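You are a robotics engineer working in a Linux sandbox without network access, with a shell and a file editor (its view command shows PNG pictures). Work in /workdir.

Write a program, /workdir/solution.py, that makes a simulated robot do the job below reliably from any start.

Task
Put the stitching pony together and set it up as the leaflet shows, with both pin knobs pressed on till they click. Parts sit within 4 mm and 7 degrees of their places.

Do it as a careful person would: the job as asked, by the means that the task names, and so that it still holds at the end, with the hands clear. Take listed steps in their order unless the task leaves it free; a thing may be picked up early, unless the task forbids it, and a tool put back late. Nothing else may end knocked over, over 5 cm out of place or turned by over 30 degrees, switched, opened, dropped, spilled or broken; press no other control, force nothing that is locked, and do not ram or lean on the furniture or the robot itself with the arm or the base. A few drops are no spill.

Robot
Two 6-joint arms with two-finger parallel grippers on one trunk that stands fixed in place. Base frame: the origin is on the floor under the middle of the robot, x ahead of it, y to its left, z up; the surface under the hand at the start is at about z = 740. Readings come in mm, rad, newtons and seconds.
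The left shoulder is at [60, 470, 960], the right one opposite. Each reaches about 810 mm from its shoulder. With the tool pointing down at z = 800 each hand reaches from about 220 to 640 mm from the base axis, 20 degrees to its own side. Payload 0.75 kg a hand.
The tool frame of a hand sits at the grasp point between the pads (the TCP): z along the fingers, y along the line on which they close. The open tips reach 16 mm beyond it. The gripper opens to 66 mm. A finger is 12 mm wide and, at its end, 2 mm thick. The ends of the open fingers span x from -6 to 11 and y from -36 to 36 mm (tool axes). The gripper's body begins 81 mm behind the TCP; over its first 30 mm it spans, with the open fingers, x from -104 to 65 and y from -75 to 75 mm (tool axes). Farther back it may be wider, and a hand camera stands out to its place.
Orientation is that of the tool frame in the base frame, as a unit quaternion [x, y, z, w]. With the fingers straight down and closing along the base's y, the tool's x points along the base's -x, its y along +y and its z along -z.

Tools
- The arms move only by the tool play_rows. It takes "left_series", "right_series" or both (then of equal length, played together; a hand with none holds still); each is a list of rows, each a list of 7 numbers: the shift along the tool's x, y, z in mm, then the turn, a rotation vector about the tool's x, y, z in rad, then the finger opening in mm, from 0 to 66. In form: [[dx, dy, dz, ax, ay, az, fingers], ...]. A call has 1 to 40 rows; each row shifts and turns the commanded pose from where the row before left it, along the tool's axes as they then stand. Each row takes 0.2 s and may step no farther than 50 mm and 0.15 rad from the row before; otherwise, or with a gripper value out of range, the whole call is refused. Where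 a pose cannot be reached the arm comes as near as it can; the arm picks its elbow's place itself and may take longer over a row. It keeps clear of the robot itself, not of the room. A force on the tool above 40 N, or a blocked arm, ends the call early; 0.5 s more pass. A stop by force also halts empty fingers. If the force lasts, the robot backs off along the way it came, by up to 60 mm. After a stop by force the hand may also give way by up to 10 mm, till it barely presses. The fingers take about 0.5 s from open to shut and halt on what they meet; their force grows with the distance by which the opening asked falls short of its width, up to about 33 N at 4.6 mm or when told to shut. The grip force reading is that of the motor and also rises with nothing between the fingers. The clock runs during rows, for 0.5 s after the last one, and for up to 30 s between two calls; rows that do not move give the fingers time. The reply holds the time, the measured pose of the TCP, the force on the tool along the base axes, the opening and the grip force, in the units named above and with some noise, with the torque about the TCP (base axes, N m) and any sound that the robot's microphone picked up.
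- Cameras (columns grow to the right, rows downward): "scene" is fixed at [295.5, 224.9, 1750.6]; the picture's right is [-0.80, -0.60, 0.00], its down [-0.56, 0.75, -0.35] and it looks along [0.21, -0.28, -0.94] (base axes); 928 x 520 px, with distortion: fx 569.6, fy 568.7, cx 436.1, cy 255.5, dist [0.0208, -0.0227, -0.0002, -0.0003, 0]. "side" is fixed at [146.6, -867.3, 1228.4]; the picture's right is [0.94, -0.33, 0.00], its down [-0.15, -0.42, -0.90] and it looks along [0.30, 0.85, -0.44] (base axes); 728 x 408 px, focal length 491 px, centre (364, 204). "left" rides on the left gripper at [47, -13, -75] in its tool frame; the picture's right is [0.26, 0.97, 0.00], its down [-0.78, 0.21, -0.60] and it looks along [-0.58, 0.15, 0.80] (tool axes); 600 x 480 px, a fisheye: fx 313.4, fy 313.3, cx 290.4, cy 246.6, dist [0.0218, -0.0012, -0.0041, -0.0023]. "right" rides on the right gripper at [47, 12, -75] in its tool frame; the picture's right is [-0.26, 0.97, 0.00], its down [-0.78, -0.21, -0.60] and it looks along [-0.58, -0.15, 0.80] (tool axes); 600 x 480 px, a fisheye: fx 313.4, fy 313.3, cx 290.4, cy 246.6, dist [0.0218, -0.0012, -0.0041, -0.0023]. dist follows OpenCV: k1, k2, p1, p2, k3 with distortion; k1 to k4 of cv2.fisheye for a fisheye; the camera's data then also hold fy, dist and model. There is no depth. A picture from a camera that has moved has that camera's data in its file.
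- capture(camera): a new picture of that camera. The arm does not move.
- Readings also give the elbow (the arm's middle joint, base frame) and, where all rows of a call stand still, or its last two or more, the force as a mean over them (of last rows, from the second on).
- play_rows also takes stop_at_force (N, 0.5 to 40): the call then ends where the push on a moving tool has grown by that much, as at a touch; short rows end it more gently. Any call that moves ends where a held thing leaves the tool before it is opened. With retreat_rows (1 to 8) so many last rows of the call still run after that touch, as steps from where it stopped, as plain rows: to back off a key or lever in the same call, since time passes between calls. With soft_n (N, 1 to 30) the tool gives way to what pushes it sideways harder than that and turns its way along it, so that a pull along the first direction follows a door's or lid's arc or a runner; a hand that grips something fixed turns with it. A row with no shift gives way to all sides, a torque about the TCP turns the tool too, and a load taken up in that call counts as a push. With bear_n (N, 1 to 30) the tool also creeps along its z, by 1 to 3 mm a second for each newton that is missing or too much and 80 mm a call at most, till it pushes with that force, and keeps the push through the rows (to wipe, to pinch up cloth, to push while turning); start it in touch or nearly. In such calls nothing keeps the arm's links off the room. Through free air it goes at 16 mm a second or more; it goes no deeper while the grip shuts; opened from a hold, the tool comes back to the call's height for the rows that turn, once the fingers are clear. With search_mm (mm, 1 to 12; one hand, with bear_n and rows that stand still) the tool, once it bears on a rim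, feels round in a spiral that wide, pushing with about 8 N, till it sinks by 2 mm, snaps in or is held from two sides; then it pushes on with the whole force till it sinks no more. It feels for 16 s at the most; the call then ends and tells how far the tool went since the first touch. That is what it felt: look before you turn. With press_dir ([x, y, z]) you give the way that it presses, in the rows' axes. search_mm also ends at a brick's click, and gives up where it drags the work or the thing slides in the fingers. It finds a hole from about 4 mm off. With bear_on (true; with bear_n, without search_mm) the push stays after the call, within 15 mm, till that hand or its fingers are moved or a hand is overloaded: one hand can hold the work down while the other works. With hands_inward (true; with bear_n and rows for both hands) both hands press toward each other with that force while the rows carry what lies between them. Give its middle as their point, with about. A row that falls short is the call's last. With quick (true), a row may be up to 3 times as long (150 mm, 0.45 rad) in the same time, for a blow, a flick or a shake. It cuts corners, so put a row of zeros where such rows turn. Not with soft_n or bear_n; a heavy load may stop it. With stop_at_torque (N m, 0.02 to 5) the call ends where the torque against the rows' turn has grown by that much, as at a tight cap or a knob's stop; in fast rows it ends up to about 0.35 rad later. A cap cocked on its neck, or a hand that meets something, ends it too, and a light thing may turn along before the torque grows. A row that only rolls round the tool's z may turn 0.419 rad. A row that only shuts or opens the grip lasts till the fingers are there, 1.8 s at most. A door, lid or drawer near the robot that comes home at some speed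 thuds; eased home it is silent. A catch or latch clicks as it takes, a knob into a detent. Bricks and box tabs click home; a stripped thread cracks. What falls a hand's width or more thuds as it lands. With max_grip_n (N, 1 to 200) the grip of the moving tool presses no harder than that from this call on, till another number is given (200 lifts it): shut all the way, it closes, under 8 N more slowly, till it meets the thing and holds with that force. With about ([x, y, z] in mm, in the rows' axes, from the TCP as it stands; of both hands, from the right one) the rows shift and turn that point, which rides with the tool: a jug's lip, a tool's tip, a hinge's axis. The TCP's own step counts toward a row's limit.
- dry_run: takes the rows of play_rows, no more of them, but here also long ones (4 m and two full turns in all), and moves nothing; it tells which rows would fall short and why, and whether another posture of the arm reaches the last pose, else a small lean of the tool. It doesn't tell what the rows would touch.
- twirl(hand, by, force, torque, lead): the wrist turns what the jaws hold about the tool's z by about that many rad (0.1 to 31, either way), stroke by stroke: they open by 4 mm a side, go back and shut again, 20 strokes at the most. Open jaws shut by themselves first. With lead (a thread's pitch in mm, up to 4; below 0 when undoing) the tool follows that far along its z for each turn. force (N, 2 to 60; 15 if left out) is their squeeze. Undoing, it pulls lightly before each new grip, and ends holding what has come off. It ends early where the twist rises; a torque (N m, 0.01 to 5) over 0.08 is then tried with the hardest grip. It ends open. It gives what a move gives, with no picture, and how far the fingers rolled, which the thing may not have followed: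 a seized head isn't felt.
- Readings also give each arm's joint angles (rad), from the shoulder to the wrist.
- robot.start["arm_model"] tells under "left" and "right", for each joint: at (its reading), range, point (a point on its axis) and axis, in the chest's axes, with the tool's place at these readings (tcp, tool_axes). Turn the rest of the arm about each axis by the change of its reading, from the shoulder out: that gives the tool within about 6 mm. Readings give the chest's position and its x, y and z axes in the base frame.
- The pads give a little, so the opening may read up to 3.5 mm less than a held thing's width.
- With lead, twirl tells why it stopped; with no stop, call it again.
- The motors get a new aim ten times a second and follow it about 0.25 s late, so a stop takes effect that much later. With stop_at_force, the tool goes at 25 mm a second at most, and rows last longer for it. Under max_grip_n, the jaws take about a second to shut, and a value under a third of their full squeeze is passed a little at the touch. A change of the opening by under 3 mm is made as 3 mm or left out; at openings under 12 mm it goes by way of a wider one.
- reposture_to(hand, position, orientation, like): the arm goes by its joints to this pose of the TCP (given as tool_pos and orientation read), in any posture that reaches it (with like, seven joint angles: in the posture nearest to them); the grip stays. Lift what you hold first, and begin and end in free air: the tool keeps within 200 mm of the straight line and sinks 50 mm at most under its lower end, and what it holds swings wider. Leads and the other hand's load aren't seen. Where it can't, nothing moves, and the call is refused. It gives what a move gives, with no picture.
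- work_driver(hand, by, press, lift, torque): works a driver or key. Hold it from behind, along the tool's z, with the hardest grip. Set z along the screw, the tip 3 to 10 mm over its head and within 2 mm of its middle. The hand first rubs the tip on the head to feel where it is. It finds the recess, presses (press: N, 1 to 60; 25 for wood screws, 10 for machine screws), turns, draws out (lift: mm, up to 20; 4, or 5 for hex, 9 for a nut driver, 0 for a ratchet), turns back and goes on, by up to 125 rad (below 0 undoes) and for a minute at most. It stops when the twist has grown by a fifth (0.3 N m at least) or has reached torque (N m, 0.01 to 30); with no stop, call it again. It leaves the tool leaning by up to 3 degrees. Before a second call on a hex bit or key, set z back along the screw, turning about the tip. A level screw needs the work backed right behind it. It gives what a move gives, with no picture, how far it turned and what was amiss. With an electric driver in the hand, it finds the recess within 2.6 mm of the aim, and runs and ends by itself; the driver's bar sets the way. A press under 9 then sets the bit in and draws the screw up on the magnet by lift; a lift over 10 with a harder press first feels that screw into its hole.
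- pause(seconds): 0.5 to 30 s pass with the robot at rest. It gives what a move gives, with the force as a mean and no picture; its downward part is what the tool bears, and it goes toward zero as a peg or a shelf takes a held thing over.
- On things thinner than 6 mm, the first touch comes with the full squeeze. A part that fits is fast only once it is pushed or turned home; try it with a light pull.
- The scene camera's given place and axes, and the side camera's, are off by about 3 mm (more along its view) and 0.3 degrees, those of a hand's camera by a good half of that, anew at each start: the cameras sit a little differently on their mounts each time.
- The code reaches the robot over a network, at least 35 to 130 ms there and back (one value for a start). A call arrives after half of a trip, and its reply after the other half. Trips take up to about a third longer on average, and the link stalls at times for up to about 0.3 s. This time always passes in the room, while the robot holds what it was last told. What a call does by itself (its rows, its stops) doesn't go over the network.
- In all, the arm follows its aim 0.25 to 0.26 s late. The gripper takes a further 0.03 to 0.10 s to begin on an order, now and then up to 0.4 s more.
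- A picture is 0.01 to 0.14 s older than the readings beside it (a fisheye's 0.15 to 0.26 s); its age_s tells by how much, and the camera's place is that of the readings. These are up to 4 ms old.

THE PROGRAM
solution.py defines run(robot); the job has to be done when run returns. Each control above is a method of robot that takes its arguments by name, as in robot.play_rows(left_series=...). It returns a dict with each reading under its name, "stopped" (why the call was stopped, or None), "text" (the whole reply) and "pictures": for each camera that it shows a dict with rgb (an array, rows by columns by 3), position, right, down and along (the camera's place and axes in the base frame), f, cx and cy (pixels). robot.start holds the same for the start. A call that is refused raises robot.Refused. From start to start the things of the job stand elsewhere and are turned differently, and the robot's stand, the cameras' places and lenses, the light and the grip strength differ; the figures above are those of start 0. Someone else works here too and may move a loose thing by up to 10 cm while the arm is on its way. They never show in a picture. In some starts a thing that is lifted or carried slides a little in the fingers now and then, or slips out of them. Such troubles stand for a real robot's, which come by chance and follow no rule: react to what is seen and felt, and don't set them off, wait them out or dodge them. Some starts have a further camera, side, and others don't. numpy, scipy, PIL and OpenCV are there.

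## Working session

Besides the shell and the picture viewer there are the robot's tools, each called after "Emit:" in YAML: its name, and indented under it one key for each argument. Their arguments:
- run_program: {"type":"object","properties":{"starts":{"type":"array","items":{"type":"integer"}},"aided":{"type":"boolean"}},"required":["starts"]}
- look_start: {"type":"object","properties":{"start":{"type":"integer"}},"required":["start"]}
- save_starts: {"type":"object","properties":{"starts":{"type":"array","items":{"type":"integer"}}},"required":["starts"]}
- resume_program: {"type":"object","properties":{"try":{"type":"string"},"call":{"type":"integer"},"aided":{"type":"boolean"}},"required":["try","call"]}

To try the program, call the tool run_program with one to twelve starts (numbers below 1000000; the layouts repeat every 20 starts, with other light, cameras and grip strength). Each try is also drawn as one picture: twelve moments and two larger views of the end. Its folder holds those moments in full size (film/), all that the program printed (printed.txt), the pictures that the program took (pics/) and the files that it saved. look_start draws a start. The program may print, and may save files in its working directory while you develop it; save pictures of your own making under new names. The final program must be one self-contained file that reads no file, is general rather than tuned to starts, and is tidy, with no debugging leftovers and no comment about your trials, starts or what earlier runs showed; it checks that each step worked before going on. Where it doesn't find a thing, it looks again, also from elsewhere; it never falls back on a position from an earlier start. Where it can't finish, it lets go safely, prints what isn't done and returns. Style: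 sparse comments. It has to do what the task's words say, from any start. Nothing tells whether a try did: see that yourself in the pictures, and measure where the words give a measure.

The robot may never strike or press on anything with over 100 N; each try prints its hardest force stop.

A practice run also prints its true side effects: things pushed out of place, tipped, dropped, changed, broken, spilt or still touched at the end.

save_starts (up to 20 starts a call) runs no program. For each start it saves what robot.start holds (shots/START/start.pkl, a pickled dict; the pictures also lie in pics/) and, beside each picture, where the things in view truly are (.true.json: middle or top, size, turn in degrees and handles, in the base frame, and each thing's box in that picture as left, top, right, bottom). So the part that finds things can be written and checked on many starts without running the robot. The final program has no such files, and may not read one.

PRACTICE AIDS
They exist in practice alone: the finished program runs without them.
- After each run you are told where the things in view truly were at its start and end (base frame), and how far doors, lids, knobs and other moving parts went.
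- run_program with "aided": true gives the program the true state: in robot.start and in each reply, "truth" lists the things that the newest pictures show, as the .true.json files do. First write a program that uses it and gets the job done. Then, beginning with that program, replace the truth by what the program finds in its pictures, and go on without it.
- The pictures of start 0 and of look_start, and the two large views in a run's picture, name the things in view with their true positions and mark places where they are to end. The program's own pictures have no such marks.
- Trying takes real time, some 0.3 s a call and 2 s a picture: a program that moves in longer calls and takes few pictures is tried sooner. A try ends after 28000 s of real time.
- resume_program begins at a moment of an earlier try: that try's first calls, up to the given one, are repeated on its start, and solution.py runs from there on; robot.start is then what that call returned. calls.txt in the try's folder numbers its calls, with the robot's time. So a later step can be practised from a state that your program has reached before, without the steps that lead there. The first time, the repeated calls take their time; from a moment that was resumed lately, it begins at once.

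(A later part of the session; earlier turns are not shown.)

```bash
cd /workdir; cat src/c_robot.py src/d_view.py src/e_fit.py
```

```text
# ---------------------------------------------------------------- the robot's build

UPPER_ARM = np.array([59.55, 0, 300])
FOREARM, HAND_LENGTH = 300., 199.7
JOINT_LOW = np.array([-2.6, -1.7, .42, -2.95, .22, -2.95])
JOINT_HIGH = np.array([2.6, 1.225, 2.9, 2.95, 2.05, 2.95])
OPEN = 66.
TIP, PAD = np.array([3.8, 0, 16.1]), np.array([3., 0, 9])
HAND_BALLS = np.array([(0, 0, -48, 76), (-4, 0, -104, 88), (-100, 0, -113, 37)], float)
COMPLIANCE = np.array([2.9, 2.9, 2.4, 9, 9, 9]) * 1e-6


def spin(axis, a):
    R = np.zeros(np.shape(a) + (3, 3))
    i, j = (axis + 1) % 3, (axis + 2) % 3
    R[..., axis, axis], R[..., i, i], R[..., j, j] = 1, np.cos(a), np.cos(a)
    R[..., j, i], R[..., i, j] = np.sin(a), -np.sin(a)
    return R


def poses(p, R):
    T = np.zeros(np.shape(R)[:-2] + (4, 4))
    T[..., :3, :3], T[..., :3, 3], T[..., 3, 3] = R, p, 1
    return T


def links(q):
    """Poses of upper arm, forearm and tool as seen from the shoulder, for any number of postures."""
    a = np.moveaxis(np.asarray(q, float), -1, 0)
    upper = spin(2, a[0]) @ spin(1, a[1])
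    fore = upper @ spin(1, a[2])
    tool = fore @ spin(2, a[3]) @ spin(1, a[4]) @ spin(2, a[5])
    elbow = upper @ UPPER_ARM
    return poses(0, upper), poses(elbow, fore), poses(elbow + fore[..., 2] * FOREARM + tool[..., 2] * HAND_LENGTH, tool)


def posture(T):
    """Joint angles for tool poses seen from the shoulder; out of reach, the elbow comes out straight."""
    x, y, z = np.moveaxis(T[..., :3, 3] - T[..., :3, 2] * HAND_LENGTH, -1, 0)
    upper, lean, r = norm(UPPER_ARM), np.arctan2(UPPER_ARM[0], UPPER_ARM[2]), np.hypot(x, y)
    bend = np.arccos(np.clip((r * r + z * z - upper ** 2 - FOREARM ** 2) / (2 * upper * FOREARM), -1, 1))
    yaw = np.arctan2(y, x)
    lift = np.arctan2(r, z) - np.arctan2(FOREARM * np.sin(bend), upper + FOREARM * np.cos(bend)) - lean
    M = spin(1, -(lift + bend + lean)) @ spin(2, -yaw) @ T[..., :3, :3]
    return np.stack([yaw, lift, bend + lean, np.arctan2(M[..., 1, 2], M[..., 0, 2]),
                     np.arccos(np.clip(M[..., 2, 2], -1, 1)), np.arctan2(M[..., 2, 1], -M[..., 2, 0])], -1)


def slack(q):
    return np.minimum(q - JOINT_LOW, JOINT_HIGH - q).min(-1)


def overreach(origin, T):
    """How far the wrist would have to go beyond its reach for the tool to stand at T."""
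    wrist = T[..., :3, 3] - T[..., :3, 2] * HAND_LENGTH - origin
    elbow = spin(1, JOINT_HIGH[1]) @ UPPER_ARM
    return np.hypot(np.maximum(norm(wrist[..., :2]) - elbow[0], 0), wrist[..., 2] - elbow[2]) - FOREARM


def tool_jacobian(q):
    """Small motion of the tool, in its own axes, for each joint."""
    upper, fore, tool = links(q)
    wrist = apply(tool, -EZ * HAND_LENGTH)
    axes = np.array([EZ, upper[:3, 1], upper[:3, 1], fore[:3, 2], fore[:3, :3] @ rz(q[3])[:, 1], tool[:3, 2]])
    arms = tool[:3, 3] - np.array([np.zeros(3), np.zeros(3), fore[:3, 3], wrist, wrist, wrist])
    return np.hstack([np.cross(axes, arms) @ tool[:3, :3], axes @ tool[:3, :3]]).T


def trunk_gap(origin, q):
    """How far the hand is from where the robot holds it off its own trunk."""
    tool = links(q)[2]
    P = HAND_BALLS[:, :3] @ tool[..., :3, :3].swapaxes(-1, -2) + tool[..., None, :3, 3] + origin
    ledge = norm(np.maximum(P[..., ::2] - (159, 824), 0)) - HAND_BALLS[:, 3]
    post = np.hypot(norm(P[..., 1, :2] - origin[:2]), np.maximum(P[..., 1, 2] - 834, 0)) - 194
    return np.minimum(ledge.min(-1), post)


def camera_mount(hand):
    side = 1 if hand == 'left' else -1
    along = unit([-.577, side * .1527, .8024])
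    down = unit(np.cross(along, [side * .256, .9667, 0]))
    return pose((47.15, -side * 12.45, -75.4), np.c_[np.cross(down, along), down, along])


def finger(side, extra=0.):
    """One finger, grown by extra, with its pad's plane at y = 0."""
    def across(a, b):
        return side * (a - extra), side * (b + extra)
    blade = stack([(16.1 + extra, (-1.3 - extra, 9 + extra), across(.05, .55)),
                   (-46, (-23 - extra, 20.9 + extra), across(5.9, 29.6))], BLACK)
    return Shape(blade, box((-24 - extra, 27.7 + extra), across(6, 27), (-83, -44 + extra), BLACK))


FINGERS = {side: finger(side) for side in (1, -1)}
FINGER_SHADOWS = {side: finger(side, 2.) for side in (1, -1)}
PALM = Shape(box((-32, 22), 150, (-106, -81), BLACK), box((-36, 32), 76, (-225, -106), BLACK),
             box((-110, -32), 48, (-146, -98), BLACK), box((22, 65), 50, (-106, -76), BLACK), step=3)
UPPER_LINK = Shape(box((-38, 38), 80, (-60, 330), BLACK), box((0, 100), 90, (255, 340), BLACK), step=6)
FORE_LINK = Shape(box(70, 84, (-40, 325), BLACK), step=6)
PLATFORM = Shape(box((-100, 182), 1320, (740, 800), BLACK),
                 *[box(about(60, w), about(y, w), (790, top), BLACK) for y in (-470, 470) for w, top in ((170, 885), (100, 1000))],
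                 step=12)
PARK = {'left': np.array([.3, -.6, 1.9, 0, 1.5, 0]), 'right': np.array([-.3, -.6, 1.9, 0, 1.5, 0])}
# ---------------------------------------------------------------- pictures

GAMMA = 2.
BINS = np.array([56, 56, 20])
FEATURE_LO = np.array([-.55, -1.5, -2.3])
FEATURE_HI = np.array([1.35, .95, .75])


def colour_features(rgb, grey):
    c = np.log(np.asarray(rgb, np.float32) / grey.astype(np.float32) + np.float32(.08)) - np.float32(np.log(1.08))
    return np.stack([c[..., 0] - c[..., 1], c[..., 2] - c[..., 1], c[..., 1]], -1)


def colour_table():
    """The chance of each material for every bin of the colour features."""
    axes = [FEATURE_LO[i] + (np.arange(BINS[i]) + .5) * (FEATURE_HI[i] - FEATURE_LO[i]) / BINS[i] for i in range(3)]
    cells = grid(*axes)
    density = np.zeros((BENCH + 1, len(cells)))
    for mat, blobs in COLOURS.items():
        for mean, spread, slope in blobs:
            d = (cells - mean) @ np.array([[1, -slope[2], 0], [0, 1, 0], [-slope[0], -slope[1], 1]])
            density[mat] += (1 + ((d / spread) ** 2).sum(1) / 10) ** -6.5 / np.prod(spread) / len(blobs)
    return np.float32(density / (.5 * density + .5 * density.sum(0) + .5 * density[BENCH] * (density != density[BENCH]) + .15))


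COLOUR_TABLE = colour_table()


class View:
    """One picture with its lens and, for each pixel, the chance of each material."""

    def __init__(self, name, picture, grey=None):
        self.name, self.lens, self.nominal = name, Lens(picture), camera_pose(picture)
        self.rgb = np.ascontiguousarray(picture['rgb'])
        self.image = cv2.GaussianBlur(self.rgb.astype(np.float32), (0, 0), .6)
        self.grey = self._bench_grey(grey)
        bins = (colour_features(self.image, self.grey) - FEATURE_LO) * (BINS / (FEATURE_HI - FEATURE_LO))
        bins = np.clip(bins.astype(np.int32), 0, BINS - 1)
        self.bins = ((bins[..., 0] * BINS[1] + bins[..., 1]) * BINS[2] + bins[..., 2]).astype(np.uint16)

    def _bench_grey(self, usual):
        """The colour of the bench; from picture to picture, little but its brightness changes."""
        spots = grid(np.arange(270, 700, 9.), np.arange(-450, 240, 9.), TABLE)
        uv = self.lens.project(apply(inv(self.nominal), spots))
        uv = uv[self.lens.sees(uv)].astype(int)
        uv = uv[np.unique(uv // 6, axis=0, return_index=True)[1]]
        for c in (self.image[uv[:, 1], uv[:, 0]], self.image[::8, ::8].reshape(-1, 3)):
            c = c[(c.max(1) < 1.45 * c.min(1)) & (c.min(1) > 35)]
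            if usual is not None:
                change = np.log(c / usual)
                c = c[(norm(change - change[:, 1:2]) < .08) & (np.abs(change[:, 1]) < .4)]
            if len(c) > 60:
                c = c[c[:, 1] > .62 * np.percentile(c[:, 1], 85)]
                tint = c / c[:, 1:2]
                return np.median(c[norm(tint - np.median(tint, 0)) <= np.median(norm(tint - np.median(tint, 0)))], 0)
            if usual is not None:
                return usual
        return np.full(3, 140.)

    def chance(self, mat, uv=None):
        if uv is None:
            return COLOUR_TABLE[mat][self.bins]
        u = np.clip(np.rint(uv[..., 0]).astype(int), 0, self.lens.size[0] - 1)
        v = np.clip(np.rint(uv[..., 1]).astype(int), 0, self.lens.size[1] - 1)
        return COLOUR_TABLE[mat, self.bins[v, u]]

    def profiles(self, uv, normal, mat, reach, step):
        """Along each normal: the offsets (px), colours, strength of the edges, and how much of mat ends there."""
        s = np.arange(-np.ceil(reach), np.ceil(reach) + .1, step)
        line = (uv[:, None] + s[:, None] * normal[:, None]).astype(np.float32)
        side = (normal[:, None, ::-1] * [1, -1]).astype(np.float32)
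        profile = sum(cv2.remap(self.image, line + k * side, None, cv2.INTER_LINEAR, borderMode=cv2.BORDER_REPLICATE)
                      for k in np.float32([-1, 0, 1])) / 3
        n = int(1 / step)
        rise = np.zeros(profile.shape[:2], np.float32)
        rise[:, n:-n] = norm(profile[:, 2 * n:] - profile[:, :-2 * n])
        strength = rise / (.25 * self.grey.mean() + .75 * cv2.blur(profile.mean(2), (4 * n + 1, 1)))
        strength[:, 1:-1] *= (rise[:, 1:-1] >= rise[:, :-2]) & (rise[:, 1:-1] > rise[:, 2:])
        filled = cv2.blur(self.chance(np.maximum(mat, 0)[:, None], line), (3 * n | 1, 1))
        drop, k = np.zeros_like(filled), 3 * n // 2 + n
        drop[:, k:-k] = filled[:, :-2 * k] - filled[:, 2 * k:]
        return s, profile, np.minimum(strength, 1.), np.where(mat[:, None] < 0, np.float32(.6), np.clip(drop, 0, 1))

    def find_edges(self, uv, normal, mat, spread):
        """Offset (px) along each normal to the likeliest edge, and its strength; mat is what lies behind it or -1."""
        s, profile, strength, drop = self.profiles(uv, normal, mat, min(2.5 * spread.max() + 4, 14), .5)
        score = np.sqrt(strength) * (.25 + .75 * drop) * np.exp(-.5 * (s / spread[:, None]) ** 2)
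        best, rows = np.clip(score.argmax(1), 1, len(s) - 2), np.arange(len(uv))
        near = np.clip(best[:, None] + np.arange(-4, 5), 0, len(s) - 1)
        light = np.diff(profile[rows[:, None], near] ** GAMMA, axis=1)
        change = np.maximum((light * light[:, 3:5].sum(1)[:, None]).sum(2), 0) ** 2 + 1e-9
        offset = s[best] + .5 * (change @ np.arange(-3.5, 4)) / change.sum(1)
        found = (np.abs(offset) < 2.5 * spread + 1) & (drop[rows, best] > .15)
        return offset, strength[rows, best] * found


class Outline:
    """The edge points of one body that a camera can see."""

    def __init__(self, view, camera, bodies, k, spacing=3., blockers=()):
        shape, T = bodies[k]
        to_camera = inv(camera) @ T
        eye = inv(to_camera)[:3, 3]
        sight = shape.points - eye
        rng = norm(sight)
        sight /= rng[:, None]
        f1, f2 = (shape.n1 * sight).sum(1), (shape.n2 * sight).sum(1)
        across = np.cross(shape.tangent, sight)
        keep = np.where(shape.smooth, (f1 * f2 < 0) & ~shape.hollow,
                        (shape.outward * sight).sum(1) < (shape.sharpness + .1) * norm(across))
        keep &= shape.rank * spacing < shape.gap * norm(across) * view.lens.f[0] / rng
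        i = np.flatnonzero(keep)
        P = apply(to_camera, shape.points[i])
        i = i[view.lens.sees(view.lens.project(P), 5) & (P[:, 2] > 10)]
        self.body, self.total = k, len(i)
        self.index, self.mat, self.crease, self.weight = i, np.zeros(0, int), np.zeros(0), np.zeros(0)
        self.points = self.tangent = np.zeros((0, 3))
        if not len(i):
            return
        across = unit(across[i] * np.where((across[i] * shape.outward[i]).sum(1) < 0, -1, 1)[:, None])
        pixel = (rng[i] / view.lens.f[0])[:, None]
        spots = np.vstack([shape.points[i] + a * pixel * across for a in (0, -1.2, 2)])
        depth, who, mat = (a.reshape(3, -1) for a in cast(bodies, camera[:3, 3], unit(spots - eye) @ T[:3, :3].T))
        seen = (depth[0] > rng[i] - .8) & ~((who[1:] != k) & (depth[1:] < rng[i] - 3)).any(0) & (who[1] == k)
        self.total = int((seen | (who[1] != k) & (who[1] >= 0)).sum())
        if len(blockers):
            seen &= (cast(blockers, camera[:3, 3], sight[i] @ T[:3, :3].T)[0] > rng[i])
        pale = (mat[1] == CREAM) & (shape is not LEAFLET.shape)
        behind = np.where((mat[1] != mat[2]) & (mat[1] != STEEL) & ~pale, mat[1], -1)
        self.weight = np.where(pale & (mat[2] < 0) | (mat[1] == mat[2]), .4, 1)[seen]
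        sharp = (who[2] != k) | (np.abs(np.minimum(depth[2], 1e4) - depth[1]) > 8 * pixel[:, 0]) | (mat[1] != mat[2])
        self.index, self.mat = i[seen], behind[seen]
        self.crease = np.where(sharp, 90, shape.crease[i])[seen]
        self.points = shape.points[self.index]
        self.tangent = np.cross(sight[i], across)[seen]

    def project(self, lens, to_camera):
        """Pixels, outward normals, and how each pixel moves along its normal with the point in the camera frame."""
        P = apply(to_camera, self.points)
        uv = lens.project(P)
        J = np.stack([(lens.project(P + .05 * e) - uv) / .05 for e in np.eye(3)], -1)
        along = unit((J @ (self.tangent @ to_camera[:3, :3].T)[:, :, None])[..., 0])
        normal = along[:, ::-1] * [1, -1]
        return uv, normal, (normal[:, None] @ J)[:, 0]
# ---------------------------------------------------------------- fitting shapes to pictures

RNG = np.random.default_rng(1)


def spread_of(T, shift, turn, centre=np.zeros(3), axes=np.eye(3)):
    """Covariance, in T's own axes, of shifts and of turns about a point of it, both given along outer axes."""
    A = adjoint(pose(centre, T[:3, :3].T @ axes))
    return A @ np.diag(np.r_[np.broadcast_to(shift, 3), np.broadcast_to(turn, 3) * DEG] ** 2 + 1e-12) @ A.T


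def silhouette(view, camera, shape, T, mask, value):
    for piece in shape.pieces:
        if piece.mat is not None:
            ends = piece.verts[np.array(piece.edges)[:, :2]]
            P = (ends[:, 0] + np.linspace(0, 1, 7)[:, None, None] * (ends[:, 1] - ends[:, 0])).reshape(-1, 3)
            P = apply(inv(camera) @ T, P)
            P = P[P[:, 2] > .25 * norm(P)]
            if len(P) > 2:
                cv2.fillConvexPoly(mask, cv2.convexHull(np.int32(np.rint(view.lens.project(P)))), value)


class Evidence:
    """How well each pixel of a shot speaks for a kind, leaving out what other bodies account for."""

    # Weights against and for, over: bare table, backdrop, print, a body of another colour, one of the same colour.
    SAY = np.float32([[1, .3, .5, .25, .3], [1, .05, .3, 1, 0]])

    def __init__(self, shot, kind, others, blur=.8):
        self.shot, self.kind = shot, kind
        width, height = shot.lens.size
        taken = np.zeros((height, width), np.uint8)
        bodies = [(shape, T, 2 if shape is LEAFLET.shape else 4 if np.isin(shape.mats, kind.mats).any() else 3)
                  for shape, T in others + shot.blockers]
        for shape, T, value in sorted(bodies, key=lambda b: b[2]):
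            silhouette(shot, shot.pose, shape, T, taken, value)
        taken = np.maximum(cv2.dilate(taken, np.ones((3, 3), np.uint8)), shot.backdrop())
        self.maps = np.zeros((len(kind.mats), height, width), np.float32)
        for i, mat in enumerate(kind.mats):
            E = 2 * shot.chance(mat) - 1
            E *= self.SAY[(E > 0) * 1, taken]
            self.maps[i] = cv2.GaussianBlur(E * shot.lens.field, (0, 0), blur)

    def at(self, P, layer=0):
        uv = np.rint(self.shot.lens.project(P)).astype(np.int32)
        width, height = self.shot.lens.size
        return self.maps[layer, np.clip(uv[..., 1], 0, height - 1), np.clip(uv[..., 0], 0, width - 1)]

    def votes(self, spots):
        P = apply(inv(self.shot.pose), spots).astype(np.float32)
        return self.at(P, np.arange(len(self.maps))[:, None]).max(0)

    def _sample(self, Ts, count):
        """Evidence at points of the surface, and of a grown copy of it, each with the area that it shows."""
        shape = self.kind.shape
        X = (inv(self.shot.pose) @ Ts).astype(np.float32)
        turn, shift = X[:, :3, :3].transpose(0, 2, 1), X[:, None, :3, 3]
        face, normal = shape.face[:count], shape.face_normal[:count]
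        layer = np.searchsorted(self.kind.mats, shape.face_mat[:count])
        grown = 1 + max(9, shape.radius / 4) / (shape.hi - shape.lo)
        P = np.float32(face) @ turn + shift
        area = np.maximum(-(P * (np.float32(normal) @ turn)).sum(-1) / norm(P), 0) * np.float32(shape.area / count)
        rim = np.float32(shape.middle + (face - shape.middle) * grown) @ turn + shift
        return self.at(P, layer), area, self.at(rim, layer), area * np.float32(grown.prod() * norm(normal / grown))

    def score(self, Ts, count=150):
        """For many poses: the area (mm^2) that agrees in colour, less that of a rim around it."""
        inner, area, outer, grown = self._sample(Ts, count)
        return 1.6 * (inner * area).sum(1) - 1.35 * (outer * grown).sum(1) * area.sum(1) / grown.sum(1)

    def fill(self, T):
        inner, area, outer, grown = self._sample(T[None], 400)
        return np.array([(inner * area).sum(), (np.abs(inner) * area).sum(),
                         (outer * grown).sum() - (inner * area).sum(), grown.sum() - area.sum()])

    def worth(self, T):
        pixel = norm(apply(T, self.kind.shape.middle) - self.shot.pose[:3, 3]) / self.shot.lens.f[0]
        return self.fill(T)[0] / pixel ** .7


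def scatter(Ts, cov, scale):
    values, vectors = np.linalg.eigh(cov)
    d = (RNG.normal(size=(len(Ts), 6)) * np.sqrt(np.maximum(values, 0))) @ vectors.T * scale
    return Ts @ poses(d[:, :3], Rotation.from_rotvec(d[:, 3:]).as_matrix())


def shake(Ts, middle, shift, turn, scale):
    """Random shifts and turns about the middle, along the room's axes."""
    R = Rotation.from_rotvec(RNG.normal(size=(len(Ts), 3)) * turn * scale).as_matrix() @ Ts[:, :3, :3]
    centre = Ts[:, :3, :3] @ middle + Ts[:, :3, 3] + RNG.normal(size=(len(Ts), 3)) * shift * scale
    return poses(centre - R @ middle, R)


def climb(score, Ts, vary, rounds=10, brood=16):
    """Improves each pose by random trials of shrinking size; returns them best first."""
    Ts, best = Ts.copy(), score(Ts)
    for k in range(rounds):
        trials = vary(np.repeat(Ts, brood, 0), .12 ** (k / rounds) * RNG.uniform(.2, 1, (len(Ts) * brood, 1)))
        marks = score(trials).reshape(len(Ts), brood)
        better = marks.max(1) > best
        Ts[better] = trials.reshape(len(Ts), brood, 4, 4)[np.arange(len(Ts)), marks.argmax(1)][better]
        best = np.maximum(best, marks.max(1))
    order = np.argsort(-best)
    return Ts[order], best[order]


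class Fit:
    """A shape drawn onto the edges in some shots, from a first guess, under a prior about T."""

    def __init__(self, shape, T, cov, shots, others, guess=None, reach=None):
        self.T = T if guess is None else guess
        stiffness = np.linalg.inv(cov)
        search = cov if reach is None else reach
        for _ in range(3):
            bodies = others + [(shape, self.T)]
            self.outlines = [(s, Outline(s, s.pose, bodies, len(others), 3.5, s.blockers)) for s in shots]
            moved = self._agree(stiffness, between(T, self.T), search)
            if moved < 2:
                break
            search = search * .3
        for spread in (1.5, 1.1, .95):
            H, g = self._measure(spread)
            step = np.linalg.solve(H + stiffness, g - stiffness @ between(T, self.T))
            self.T, self.H, self.g = nudge(self.T, step), H, g - H @ step
        self.share = self.hits / max(self.points, 1)
        self.whole = self.points / max(sum(o.total for _, o in self.outlines), 1)

    def _lines(self):
        for shot, outline in self.outlines:
            if len(outline.index) >= 4:
                X = inv(shot.pose) @ self.T
                uv, normal, G = outline.project(shot.lens, X)
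                G = G @ X[:3, :3]
                yield shot, outline, uv, normal, np.c_[G, np.cross(outline.points, G)]

    def _agree(self, stiffness, strayed, search):
        """From many starts at once, slides the outline to where most of it lies on edges; gives the move (px)."""
        lines = list(self._lines())
        if not lines:
            return 0.
        J = np.vstack([line[-1] for line in lines])
        haze = min(np.percentile(((J @ search) * J).sum(1), 80) ** .5, 14)
        if haze < .8:
            return 0.
        marks, starts = [], int(20 + 10 * haze)
        for shot, outline, uv, normal, _ in lines:
            s, _, strength, drop = shot.profiles(uv, normal, outline.mat, 3 * haze + 5, 1.)
            marks.append(np.minimum(strength / .25, 1) * (strength > .08) * (.1 + drop) * (outline.crease >= 40)[:, None])
        marks, rows = np.vstack(marks).astype(np.float32), np.arange(len(J))
        squares, trust = (J[:, :, None] * J[:, None]).reshape(-1, 36), min(1, 60 / len(J))
        d = RNG.multivariate_normal(np.zeros(6), search, starts, check_valid='ignore') * np.linspace(0, 1.6, starts)[:, None]
        for width in np.repeat(np.geomspace(max(haze / 2.5, 1), .9, 4), 2):
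            bell = np.exp(-.5 * ((s[:, None] - s) / width) ** 2).astype(np.float32)
            mass, moment = marks @ bell, (marks * s.astype(np.float32)) @ bell
            at = np.clip(np.rint(d @ J.T - s[0]).astype(int), 0, len(s) - 1)
            weight = np.minimum(mass[rows, at], 1)
            target = moment[rows, at] / (mass[rows, at] + 1e-9)
            gain = 3 * trust / width ** 2
            d = np.linalg.solve(gain * (weight @ squares).reshape(-1, 6, 6) + stiffness,
                                (gain * (weight * target) @ J - stiffness @ strayed)[:, :, None])[..., 0]
        best = d[np.argmax(trust * weight.sum(1) - .4 * (((d + strayed) @ stiffness) * (d + strayed)).sum(1))]
        self.T = nudge(self.T, best)
        return np.percentile(np.abs(J @ best), 90)

    def _measure(self, spread):
        H, g = np.zeros((6, 6)), np.zeros(6)
        self.points = self.hits = self.inner_hits = 0
        for shot, outline, uv, normal, J in self._lines():
            play = np.maximum(.5 * norm(J[:, :3]), 1)
            offset, strength = shot.find_edges(uv, normal, outline.mat, spread * play)
            rim, good = outline.crease >= 90, (strength > .08) & (outline.crease >= 40)
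            weight = good * np.minimum(strength / .3, 1) ** 2 / (1 + (offset / (.8 * spread * play)) ** 2) ** 2 / .4 / play ** 2
            near = good * np.minimum(strength / .2, outline.weight) * np.exp(-.5 * (offset / play) ** 2)
            self.points, self.hits = self.points + outline.weight[rim].sum(), self.hits + near[rim].sum()
            self.inner_hits += near[~rim].sum()
            # Blur and shadow move all rims in or out alike, and no model is exact: both cap what one shot can tell.
            J = np.c_[J, rim]
            h, b = J.T @ (J * weight[:, None]), J.T @ (weight * offset)
            h[6, 6] += 1 / .35 ** 2
            h, b = h[:6, :6] - np.outer(h[:6, 6], h[6, :6]) / h[6, 6], b[:6] - h[:6, 6] * b[6] / h[6, 6]
            X, centre = inv(shot.pose) @ self.T, outline.points.mean(0)
            P = apply(X, outline.points)
            pixel, size = norm(P).mean() / shot.lens.f[0], norm(outline.points - centre).mean() + 1
            across = np.hypot(.12, .25 * pixel)
            floor = spread_of(X, [across, across, 2.5 * across], np.hypot(.05, across / size / DEG), centre,
                              turn_onto(EZ, P.mean(0)))
            damp = np.linalg.inv(np.eye(6) + h @ floor)
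            H, g = H + damp @ h, g + damp @ b
        return (H + H.T) / 2, g
```

```bash
cd /workdir; cat src/f_world.py
```

```text
# ---------------------------------------------------------------- the estimate of the whole scene

class Frame:
    """A pose relative to a parent frame; its error is six entries of the world's covariance."""

    def __init__(self, world, T, parent=None, shift=0., turn=0.):
        self.world, self.T, self.parent = world, T, parent
        self.slot = slice(6 * len(world.frames), 6 * len(world.frames) + 6)
        world.frames.append(self)
        world.cov = np.pad(world.cov, (0, 6))
        self.forget(spread_of(pose(), shift, turn))

    @property
    def pose(self):
        return self.T if self.parent is None else self.parent.pose @ self.T

    def own_jacobian(self):
        return np.eye(6)

    def step(self, d):
        self.T = nudge(self.T, d)

    def jacobian(self, relative_to=None):
        J = np.zeros((6, len(self.world.cov))) if self.parent is None else adjoint(inv(self.T)) @ self.parent.jacobian()
        J[:, self.slot] = self.own_jacobian()
        if relative_to is not None:
            J -= adjoint(inv(self.pose) @ relative_to.pose) @ relative_to.jacobian()
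        return J

    def doubt(self, relative_to=None):
        J = self.jacobian(relative_to)
        return J @ self.world.cov @ J.T + 1e-10 * np.eye(6)

    def forget(self, cov):
        self.world.cov[self.slot], self.world.cov[:, self.slot] = 0, 0
        self.world.cov[self.slot, self.slot] = cov

    def loosen(self, cov):
        self.world.cov[self.slot, self.slot] += cov

    def attach(self, parent, S=np.eye(4)):
        """Changes its parent, and moves its own axes by S, without moving it."""
        A = np.eye(len(self.world.cov))
        A[self.slot] = adjoint(inv(S)) @ self.jacobian(parent)
        self.T, self.parent = (self.pose if parent is None else inv(parent.pose) @ self.pose) @ S, parent
        self.world.cov = A @ self.world.cov @ A.T


class Joints(Frame):
    """The tool as the joints give it; its error lies in the joints' zeros."""

    def __init__(self, world, shoulder):
        self.q, self.zeros = np.zeros(6), np.zeros(6)
        super().__init__(world, pose(), shoulder)

    def own_jacobian(self):
        return tool_jacobian(self.q + self.zeros)

    def step(self, d):
        self.zeros = self.zeros + d
        self.T = links(self.q + self.zeros)[2]


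class Limb:
    """Where one arm and its camera truly are."""

    def __init__(self, world, hand, shoulder):
        self.hand, self.width, self.origin = hand, OPEN, shoulder
        self.shoulder = Frame(world, pose(shoulder))
        self.joints = Joints(world, self.shoulder)
        self.tool = Frame(world, pose(), self.joints)
        self.camera = Frame(world, camera_mount(hand), self.tool, (1.2, 1.2, 2.4), .14)
        self.forget()

    def forget(self):
        self.shoulder.T = pose(self.origin)
        self.shoulder.forget(spread_of(pose(), (4, 4, 1.5), (.4, .4, .05)))
        self.joints.forget(np.diag((np.array([1, .8, .8, 2.5, 2, 2.5]) * DEG) ** 2))

    def read(self, q, width):
        moved = np.abs(q - self.joints.q).max()
        self.joints.q, self.width = q, width
        self.joints.step(np.zeros(6))
        if moved > .12:
            self.tool.T = pose()
            self.tool.forget(spread_of(pose(), .3, .08))
            self.joints.loosen(np.eye(6) * (.004 * DEG) ** 2)
        else:
            self.tool.loosen(spread_of(pose(), .03 + 1.5 * moved, .01 + .4 * moved))

    def posture(self, T):
        """The joint readings at which the tool truly stands at T."""
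        return posture(inv(self.shoulder.T) @ T) - self.joints.zeros

    def tool_at(self, q):
        return self.shoulder.T @ links(q + self.joints.zeros)[2]

    def gazes(self, target, eyes, rolls):
        """Tool poses, by eye and roll, that show the target in the clear upper middle of the hand's picture."""
        mount = self.camera.T
        gaze = turn_onto(mount[:3, :3] @ unit([0, -.3, 1]), EZ)
        way = unit(target - np.atleast_2d(eyes))
        facing = spin(2, np.arctan2(way[:, 1], way[:, 0])) @ spin(1, np.arccos(way[:, 2]))
        R = facing[:, None] @ spin(2, rolls) @ gaze
        return poses(np.atleast_2d(eyes)[:, None] - R @ mount[:3, 3], R)

    def solids(self, own_camera=False, q=None):
        tool = self.tool.pose if q is None else self.tool_at(q)
        fingers = [(FINGER_SHADOWS[side], tool @ pose((0, side * self.width / 2, 0))) for side in (1, -1)]
        upper, fore, _ = links((self.joints.q if q is None else q) + self.joints.zeros)
        rest = [(PALM, tool), (FORE_LINK, self.shoulder.T @ fore), (UPPER_LINK, self.shoulder.T @ upper)]
        return fingers if own_camera else fingers + rest


class Thing(Frame):
    def __init__(self, world, kind):
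        super().__init__(world, pose())
        self.kind, self.shape, self.found, self.seat = kind, kind.shape, False, None
        self.merit, self.upset, self.doubted, self.searches, self.shunned = 0., False, False, 0, []
        self.nudged = 0

    @property
    def middle(self):
        return apply(self.pose, self.shape.middle)

    def put(self, T, parent=None, shift=4., turn=5.):
        """Sets it down at T, relative to the parent; flat on the table, it can only slide and spin."""
        self.T, self.parent, self.found = T, parent, True
        rest = resting(self.kind, T) if parent is None else None
        if rest is None:
            self.forget(spread_of(T, shift, turn, self.shape.middle))
        else:
            self.T = rest
            self.forget(spread_of(rest, (shift, shift, .3), (.2, .2, turn), self.shape.middle))

    def unseat(self):
        if self.seat:
            self.seat.thing, self.seat.clicked, self.seat = None, self.kind is not KNOB, None
        self.attach(None)

    def lose(self):
        self.unseat()
        self.found, self.upset, self.searches, self.shunned = False, True, 0, []

    def mishaps(self):
        """Ever wider doubts, for what may have befallen it since it was last seen."""
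        T, middle = self.T, self.shape.middle
        if any(self.parent is limb.tool for limb in self.world.limbs.values()):
            return [spread_of(T, (d, .1, d), (.2 + d / 5, 3 * d, .2 + d / 5), apply(inv(T), PAD)) for d in (.4, 3, 8)]
        if self.seat:
            return [spread_of(T, d / 6 + d * np.abs(self.seat.out), d / 3, middle) for d in (.2, 4, 14)]
        free = float(resting(self.kind, self.pose) is None)
        return [spread_of(T, np.array([1, 1, free]) * d, np.array([free, free, 1]) * d * 60 / self.shape.radius, middle)
                for d in (0, 3, 10)]


def resting(kind, T, height=3., tilt=3.5):
    """The pose flat on the table that is next to T, if there is one."""
    middle = kind.shape.middle
    ups = np.array([S[:3, :3] @ U[2, :3] for U in kind.rests for S in kind.alike])
    up = ups[(ups @ T[2, :3]).argmax()]
    if kind.turned and abs(up[2]) < .99:
        up = np.r_[unit(T[2, :2]) * norm(up[:2]), up[2]]
    R = turn_onto(T[:3, :3] @ up, EZ) @ T[:3, :3]
    flat = pose(apply(T, middle) - R @ middle, R)
    lift = TABLE - apply(flat, kind.shape.hull)[:, 2].min() + (kind.shape.lo[2] if up[2] > .99 else 0)
    return shifted(flat, EZ * lift) if abs(lift) < height and up @ T[2, :3] > np.cos(tilt * DEG) else None


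class Shot(View):
    """A picture together with the state of the robot when it was taken."""

    def __init__(self, world, name, picture):
        super().__init__(name, picture, world.greys.get(name))
        world.greys.setdefault(name, self.grey)
        if name not in world.cameras:
            world.cameras[name] = Frame(world, self.nominal, None, (3.5, 3.5, 6), .4)
        self.camera, self.world = world.cameras[name], world
        self.readings = {hand: (limb.joints.q, limb.width) for hand, limb in world.limbs.items()}
        self.refresh()

    def refresh(self):
        self.pose = self.camera.pose
        self.blockers = [solid for hand, limb in self.world.limbs.items() for solid in limb.solids(hand == self.name)]

    def backdrop(self):
        """Which pixels look past the table."""
        width, height = self.lens.size
        rays = self.lens.rays(grid(np.arange(1.5, height, 4), np.arange(1.5, width, 4), 0)[:, 1::-1]) @ self.pose[:3, :3].T
        spots = self.pose[:3, 3] + rays * (self.pose[2, 3] - TABLE) / np.maximum(-rays[:, 2:], 1e-3)
        off = np.uint8(self.world.inset(spots) < 0).reshape(len(np.arange(1.5, height, 4)), -1)
        return cv2.resize(off, (width, height), interpolation=cv2.INTER_NEAREST) > 0

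    def bare(self, spots):
        """The chance that the bare table shows at these points; nan where they are out of view."""
        P = apply(inv(self.pose), spots)
        uv = self.lens.project(P)
        return np.where(self.lens.sees(uv) & (P[..., 2] > 10), self.chance(BENCH, uv) + self.chance(CREAM, uv), np.nan)


class World:
    def __init__(self, shoulders):
        self.frames, self.cov, self.greys, self.things = [], np.zeros((0, 0)), {}, []
        self.edge = np.array([200., 0.])
        self.limbs = {hand: Limb(self, hand, shoulders[hand]) for hand in HANDS}
        self.cameras = {hand: limb.camera for hand, limb in self.limbs.items()}

    def add(self, kind):
        self.things.append(Thing(self, kind))
        return self.things[-1]

    def inset(self, P):
        """How far points lie within the part of the table that is in use."""
        x, y = P[..., 0], P[..., 1]
        return np.minimum(np.minimum(x - self.edge[0] - self.edge[1] * y, 1000 - x), 780 - np.abs(y))

    def bodies(self, without=()):
        return [(t.shape, t.pose) for t in self.things if t.found and t not in without]

    def correct(self, frame, reference, X, H, g=np.zeros(6)):
        """Takes in that the frame was measured at X from the reference, with information H and gradient g there."""
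        taken = np.zeros(len(self.cov))
        for _ in range(3):
            J = frame.jacobian(reference)
            gain = self.cov @ J.T @ np.linalg.inv(np.eye(6) + H @ J @ self.cov @ J.T)
            now = frame.pose if reference is None else inv(reference.pose) @ frame.pose
            change = gain @ (g + H @ (between(now, X) + J @ taken)) - taken
            taken += change
            for f in self.frames:
                f.step(change[f.slot])
            if np.abs(change).max() < .2:
                break
        self.cov -= gain @ H @ J @ self.cov
        self.cov = (self.cov + self.cov.T) / 2

    def recall(self, readings):
        for hand, (q, width) in readings.items():
            self.limbs[hand].read(q, width)

    def haze(self, shot, thing, cov):
        """How far (px) the thing may be from where it is expected in the shot; None if it is out of view."""
        X = inv(shot.pose) @ thing.pose
        P = thing.shape.face[:60]
        P = P[shot.lens.sees(shot.lens.project(apply(X, P)))]
        if len(P) < 6:
            return None
        rays = P[::6] - inv(X)[:3, 3]
        levers, sight = np.array([np.c_[np.eye(3), -skew(p)] for p in P[::6]]), unit(rays)[:, :, None]
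        levers -= sight * (sight.transpose(0, 2, 1) @ levers)
        return np.sqrt(np.einsum('nij,jk,nik->n', levers, cov, levers).max()) * shot.lens.f[0] / norm(rays).mean()

    def match_colours(self, shot, thing, cov, haze):
        T, shape = thing.pose, thing.shape
        evidence, stiffness = Evidence(shot, thing.kind, self.bodies([thing]), 1 + haze / 25), np.linalg.inv(cov)

        def score(Ts):
            D = inv(T) @ Ts
            d = np.c_[D[:, :3, 3], Rotation.from_matrix(D[:, :3, :3]).as_rotvec()]
            return evidence.score(Ts, 500) - shape.area / 1500 * ((d @ stiffness) * d).sum(1)
        trials = scatter(np.tile(T, (300, 1, 1)), cov, 1.2)
        return climb(score, trials[np.argsort(-score(trials))[:3]], lambda Ts, s: scatter(Ts, cov, .8 * s), 12)[0][0]

    def measure(self, shot, thing, extra=0.):
        """Fits one thing in a shot, about where it may be; None if too little of it can be seen."""
        shot.refresh()
        T, cov = thing.pose, thing.doubt(shot.camera) + extra
        haze, guess, reach = self.haze(shot, thing, cov), None, 2 * cov
        if haze is None:
            return None
        if haze > 9 and STEEL not in thing.kind.mats:
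            guess, size = self.match_colours(shot, thing, cov, haze), thing.shape.radius
            rough = spread_of(guess, 2.5 + size / 30, 1 + 200 / size, thing.shape.middle)
            reach = np.linalg.inv(np.linalg.inv(rough) + np.linalg.inv(2 * cov))
        fit = Fit(thing.shape, T, cov, [shot], self.bodies([thing]), guess, reach)
        if fit.points < 8:
            return None
        d = between(T, fit.T)
        fit.surprise = np.sqrt(d @ np.linalg.solve(cov, d))
        return fit

    def track(self, shot, thing, doubts=(0.,), enough=.55):
        """Follows a thing in a shot, with the first of the doubts that explains it well; gives the fit or None."""
        best = None
        for k, extra in enumerate(doubts):
            fit = self.measure(shot, thing, extra)
            if fit is None:
                break
            fit.extra, fit.level = extra, k
            fit.good = fit.share > enough + .06 * k and fit.hits > 6 + k * thing.shape.radius / 3 and fit.surprise < 5.5
            if best is None or fit.good and fit.share > best.share + .1 * (best.surprise < 5.5):
                best = fit
            if best.good and best.share > .74:
                break
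        if best and best.good:
            thing.loosen(best.extra)
            self.correct(thing, shot.camera, inv(shot.pose) @ best.T, best.H, best.g)
            shot.refresh()
        return best

    def presence(self, shot, thing):
        """How well the pixels at which a thing should show have its colour; nan if it is mostly hidden."""
        bodies, eye = [(thing.shape, thing.pose)] + self.bodies([thing]), shot.pose[:3, 3]
        P = apply(thing.pose, thing.shape.face[:120] - 1.5 * thing.shape.face_normal[:120])
        uv = shot.lens.project(apply(inv(shot.pose), P))
        _, who, mat = cast(bodies + shot.blockers, eye, unit(P - eye))
        own = (who == 0) & (mat != CREAM) & (mat != STEEL) & shot.lens.sees(uv)
        return shot.chance(mat[own], uv[own]).mean() if own.mean() > .33 else np.nan

    def fit_fingers(self, shot):
        """Finds how the camera sits on the hand from the open fingers in its picture."""
        limb = self.limbs[shot.name]
        blades = Shape(*[Piece(FINGERS[s].pieces[0].verts + (0, s * limb.width / 2, 0), BLACK) for s in (1, -1)])
        blades.rank[blades.points[:, 2] < -28] = np.inf
        shot.refresh()
        shot.blockers = []
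        fit = Fit(blades, limb.tool.pose, limb.tool.doubt(limb.camera), [shot], [])
        if fit.share > .4:
            self.correct(limb.tool, limb.camera, inv(shot.pose) @ fit.T, fit.H, fit.g)
        shot.refresh()
        return fit
```

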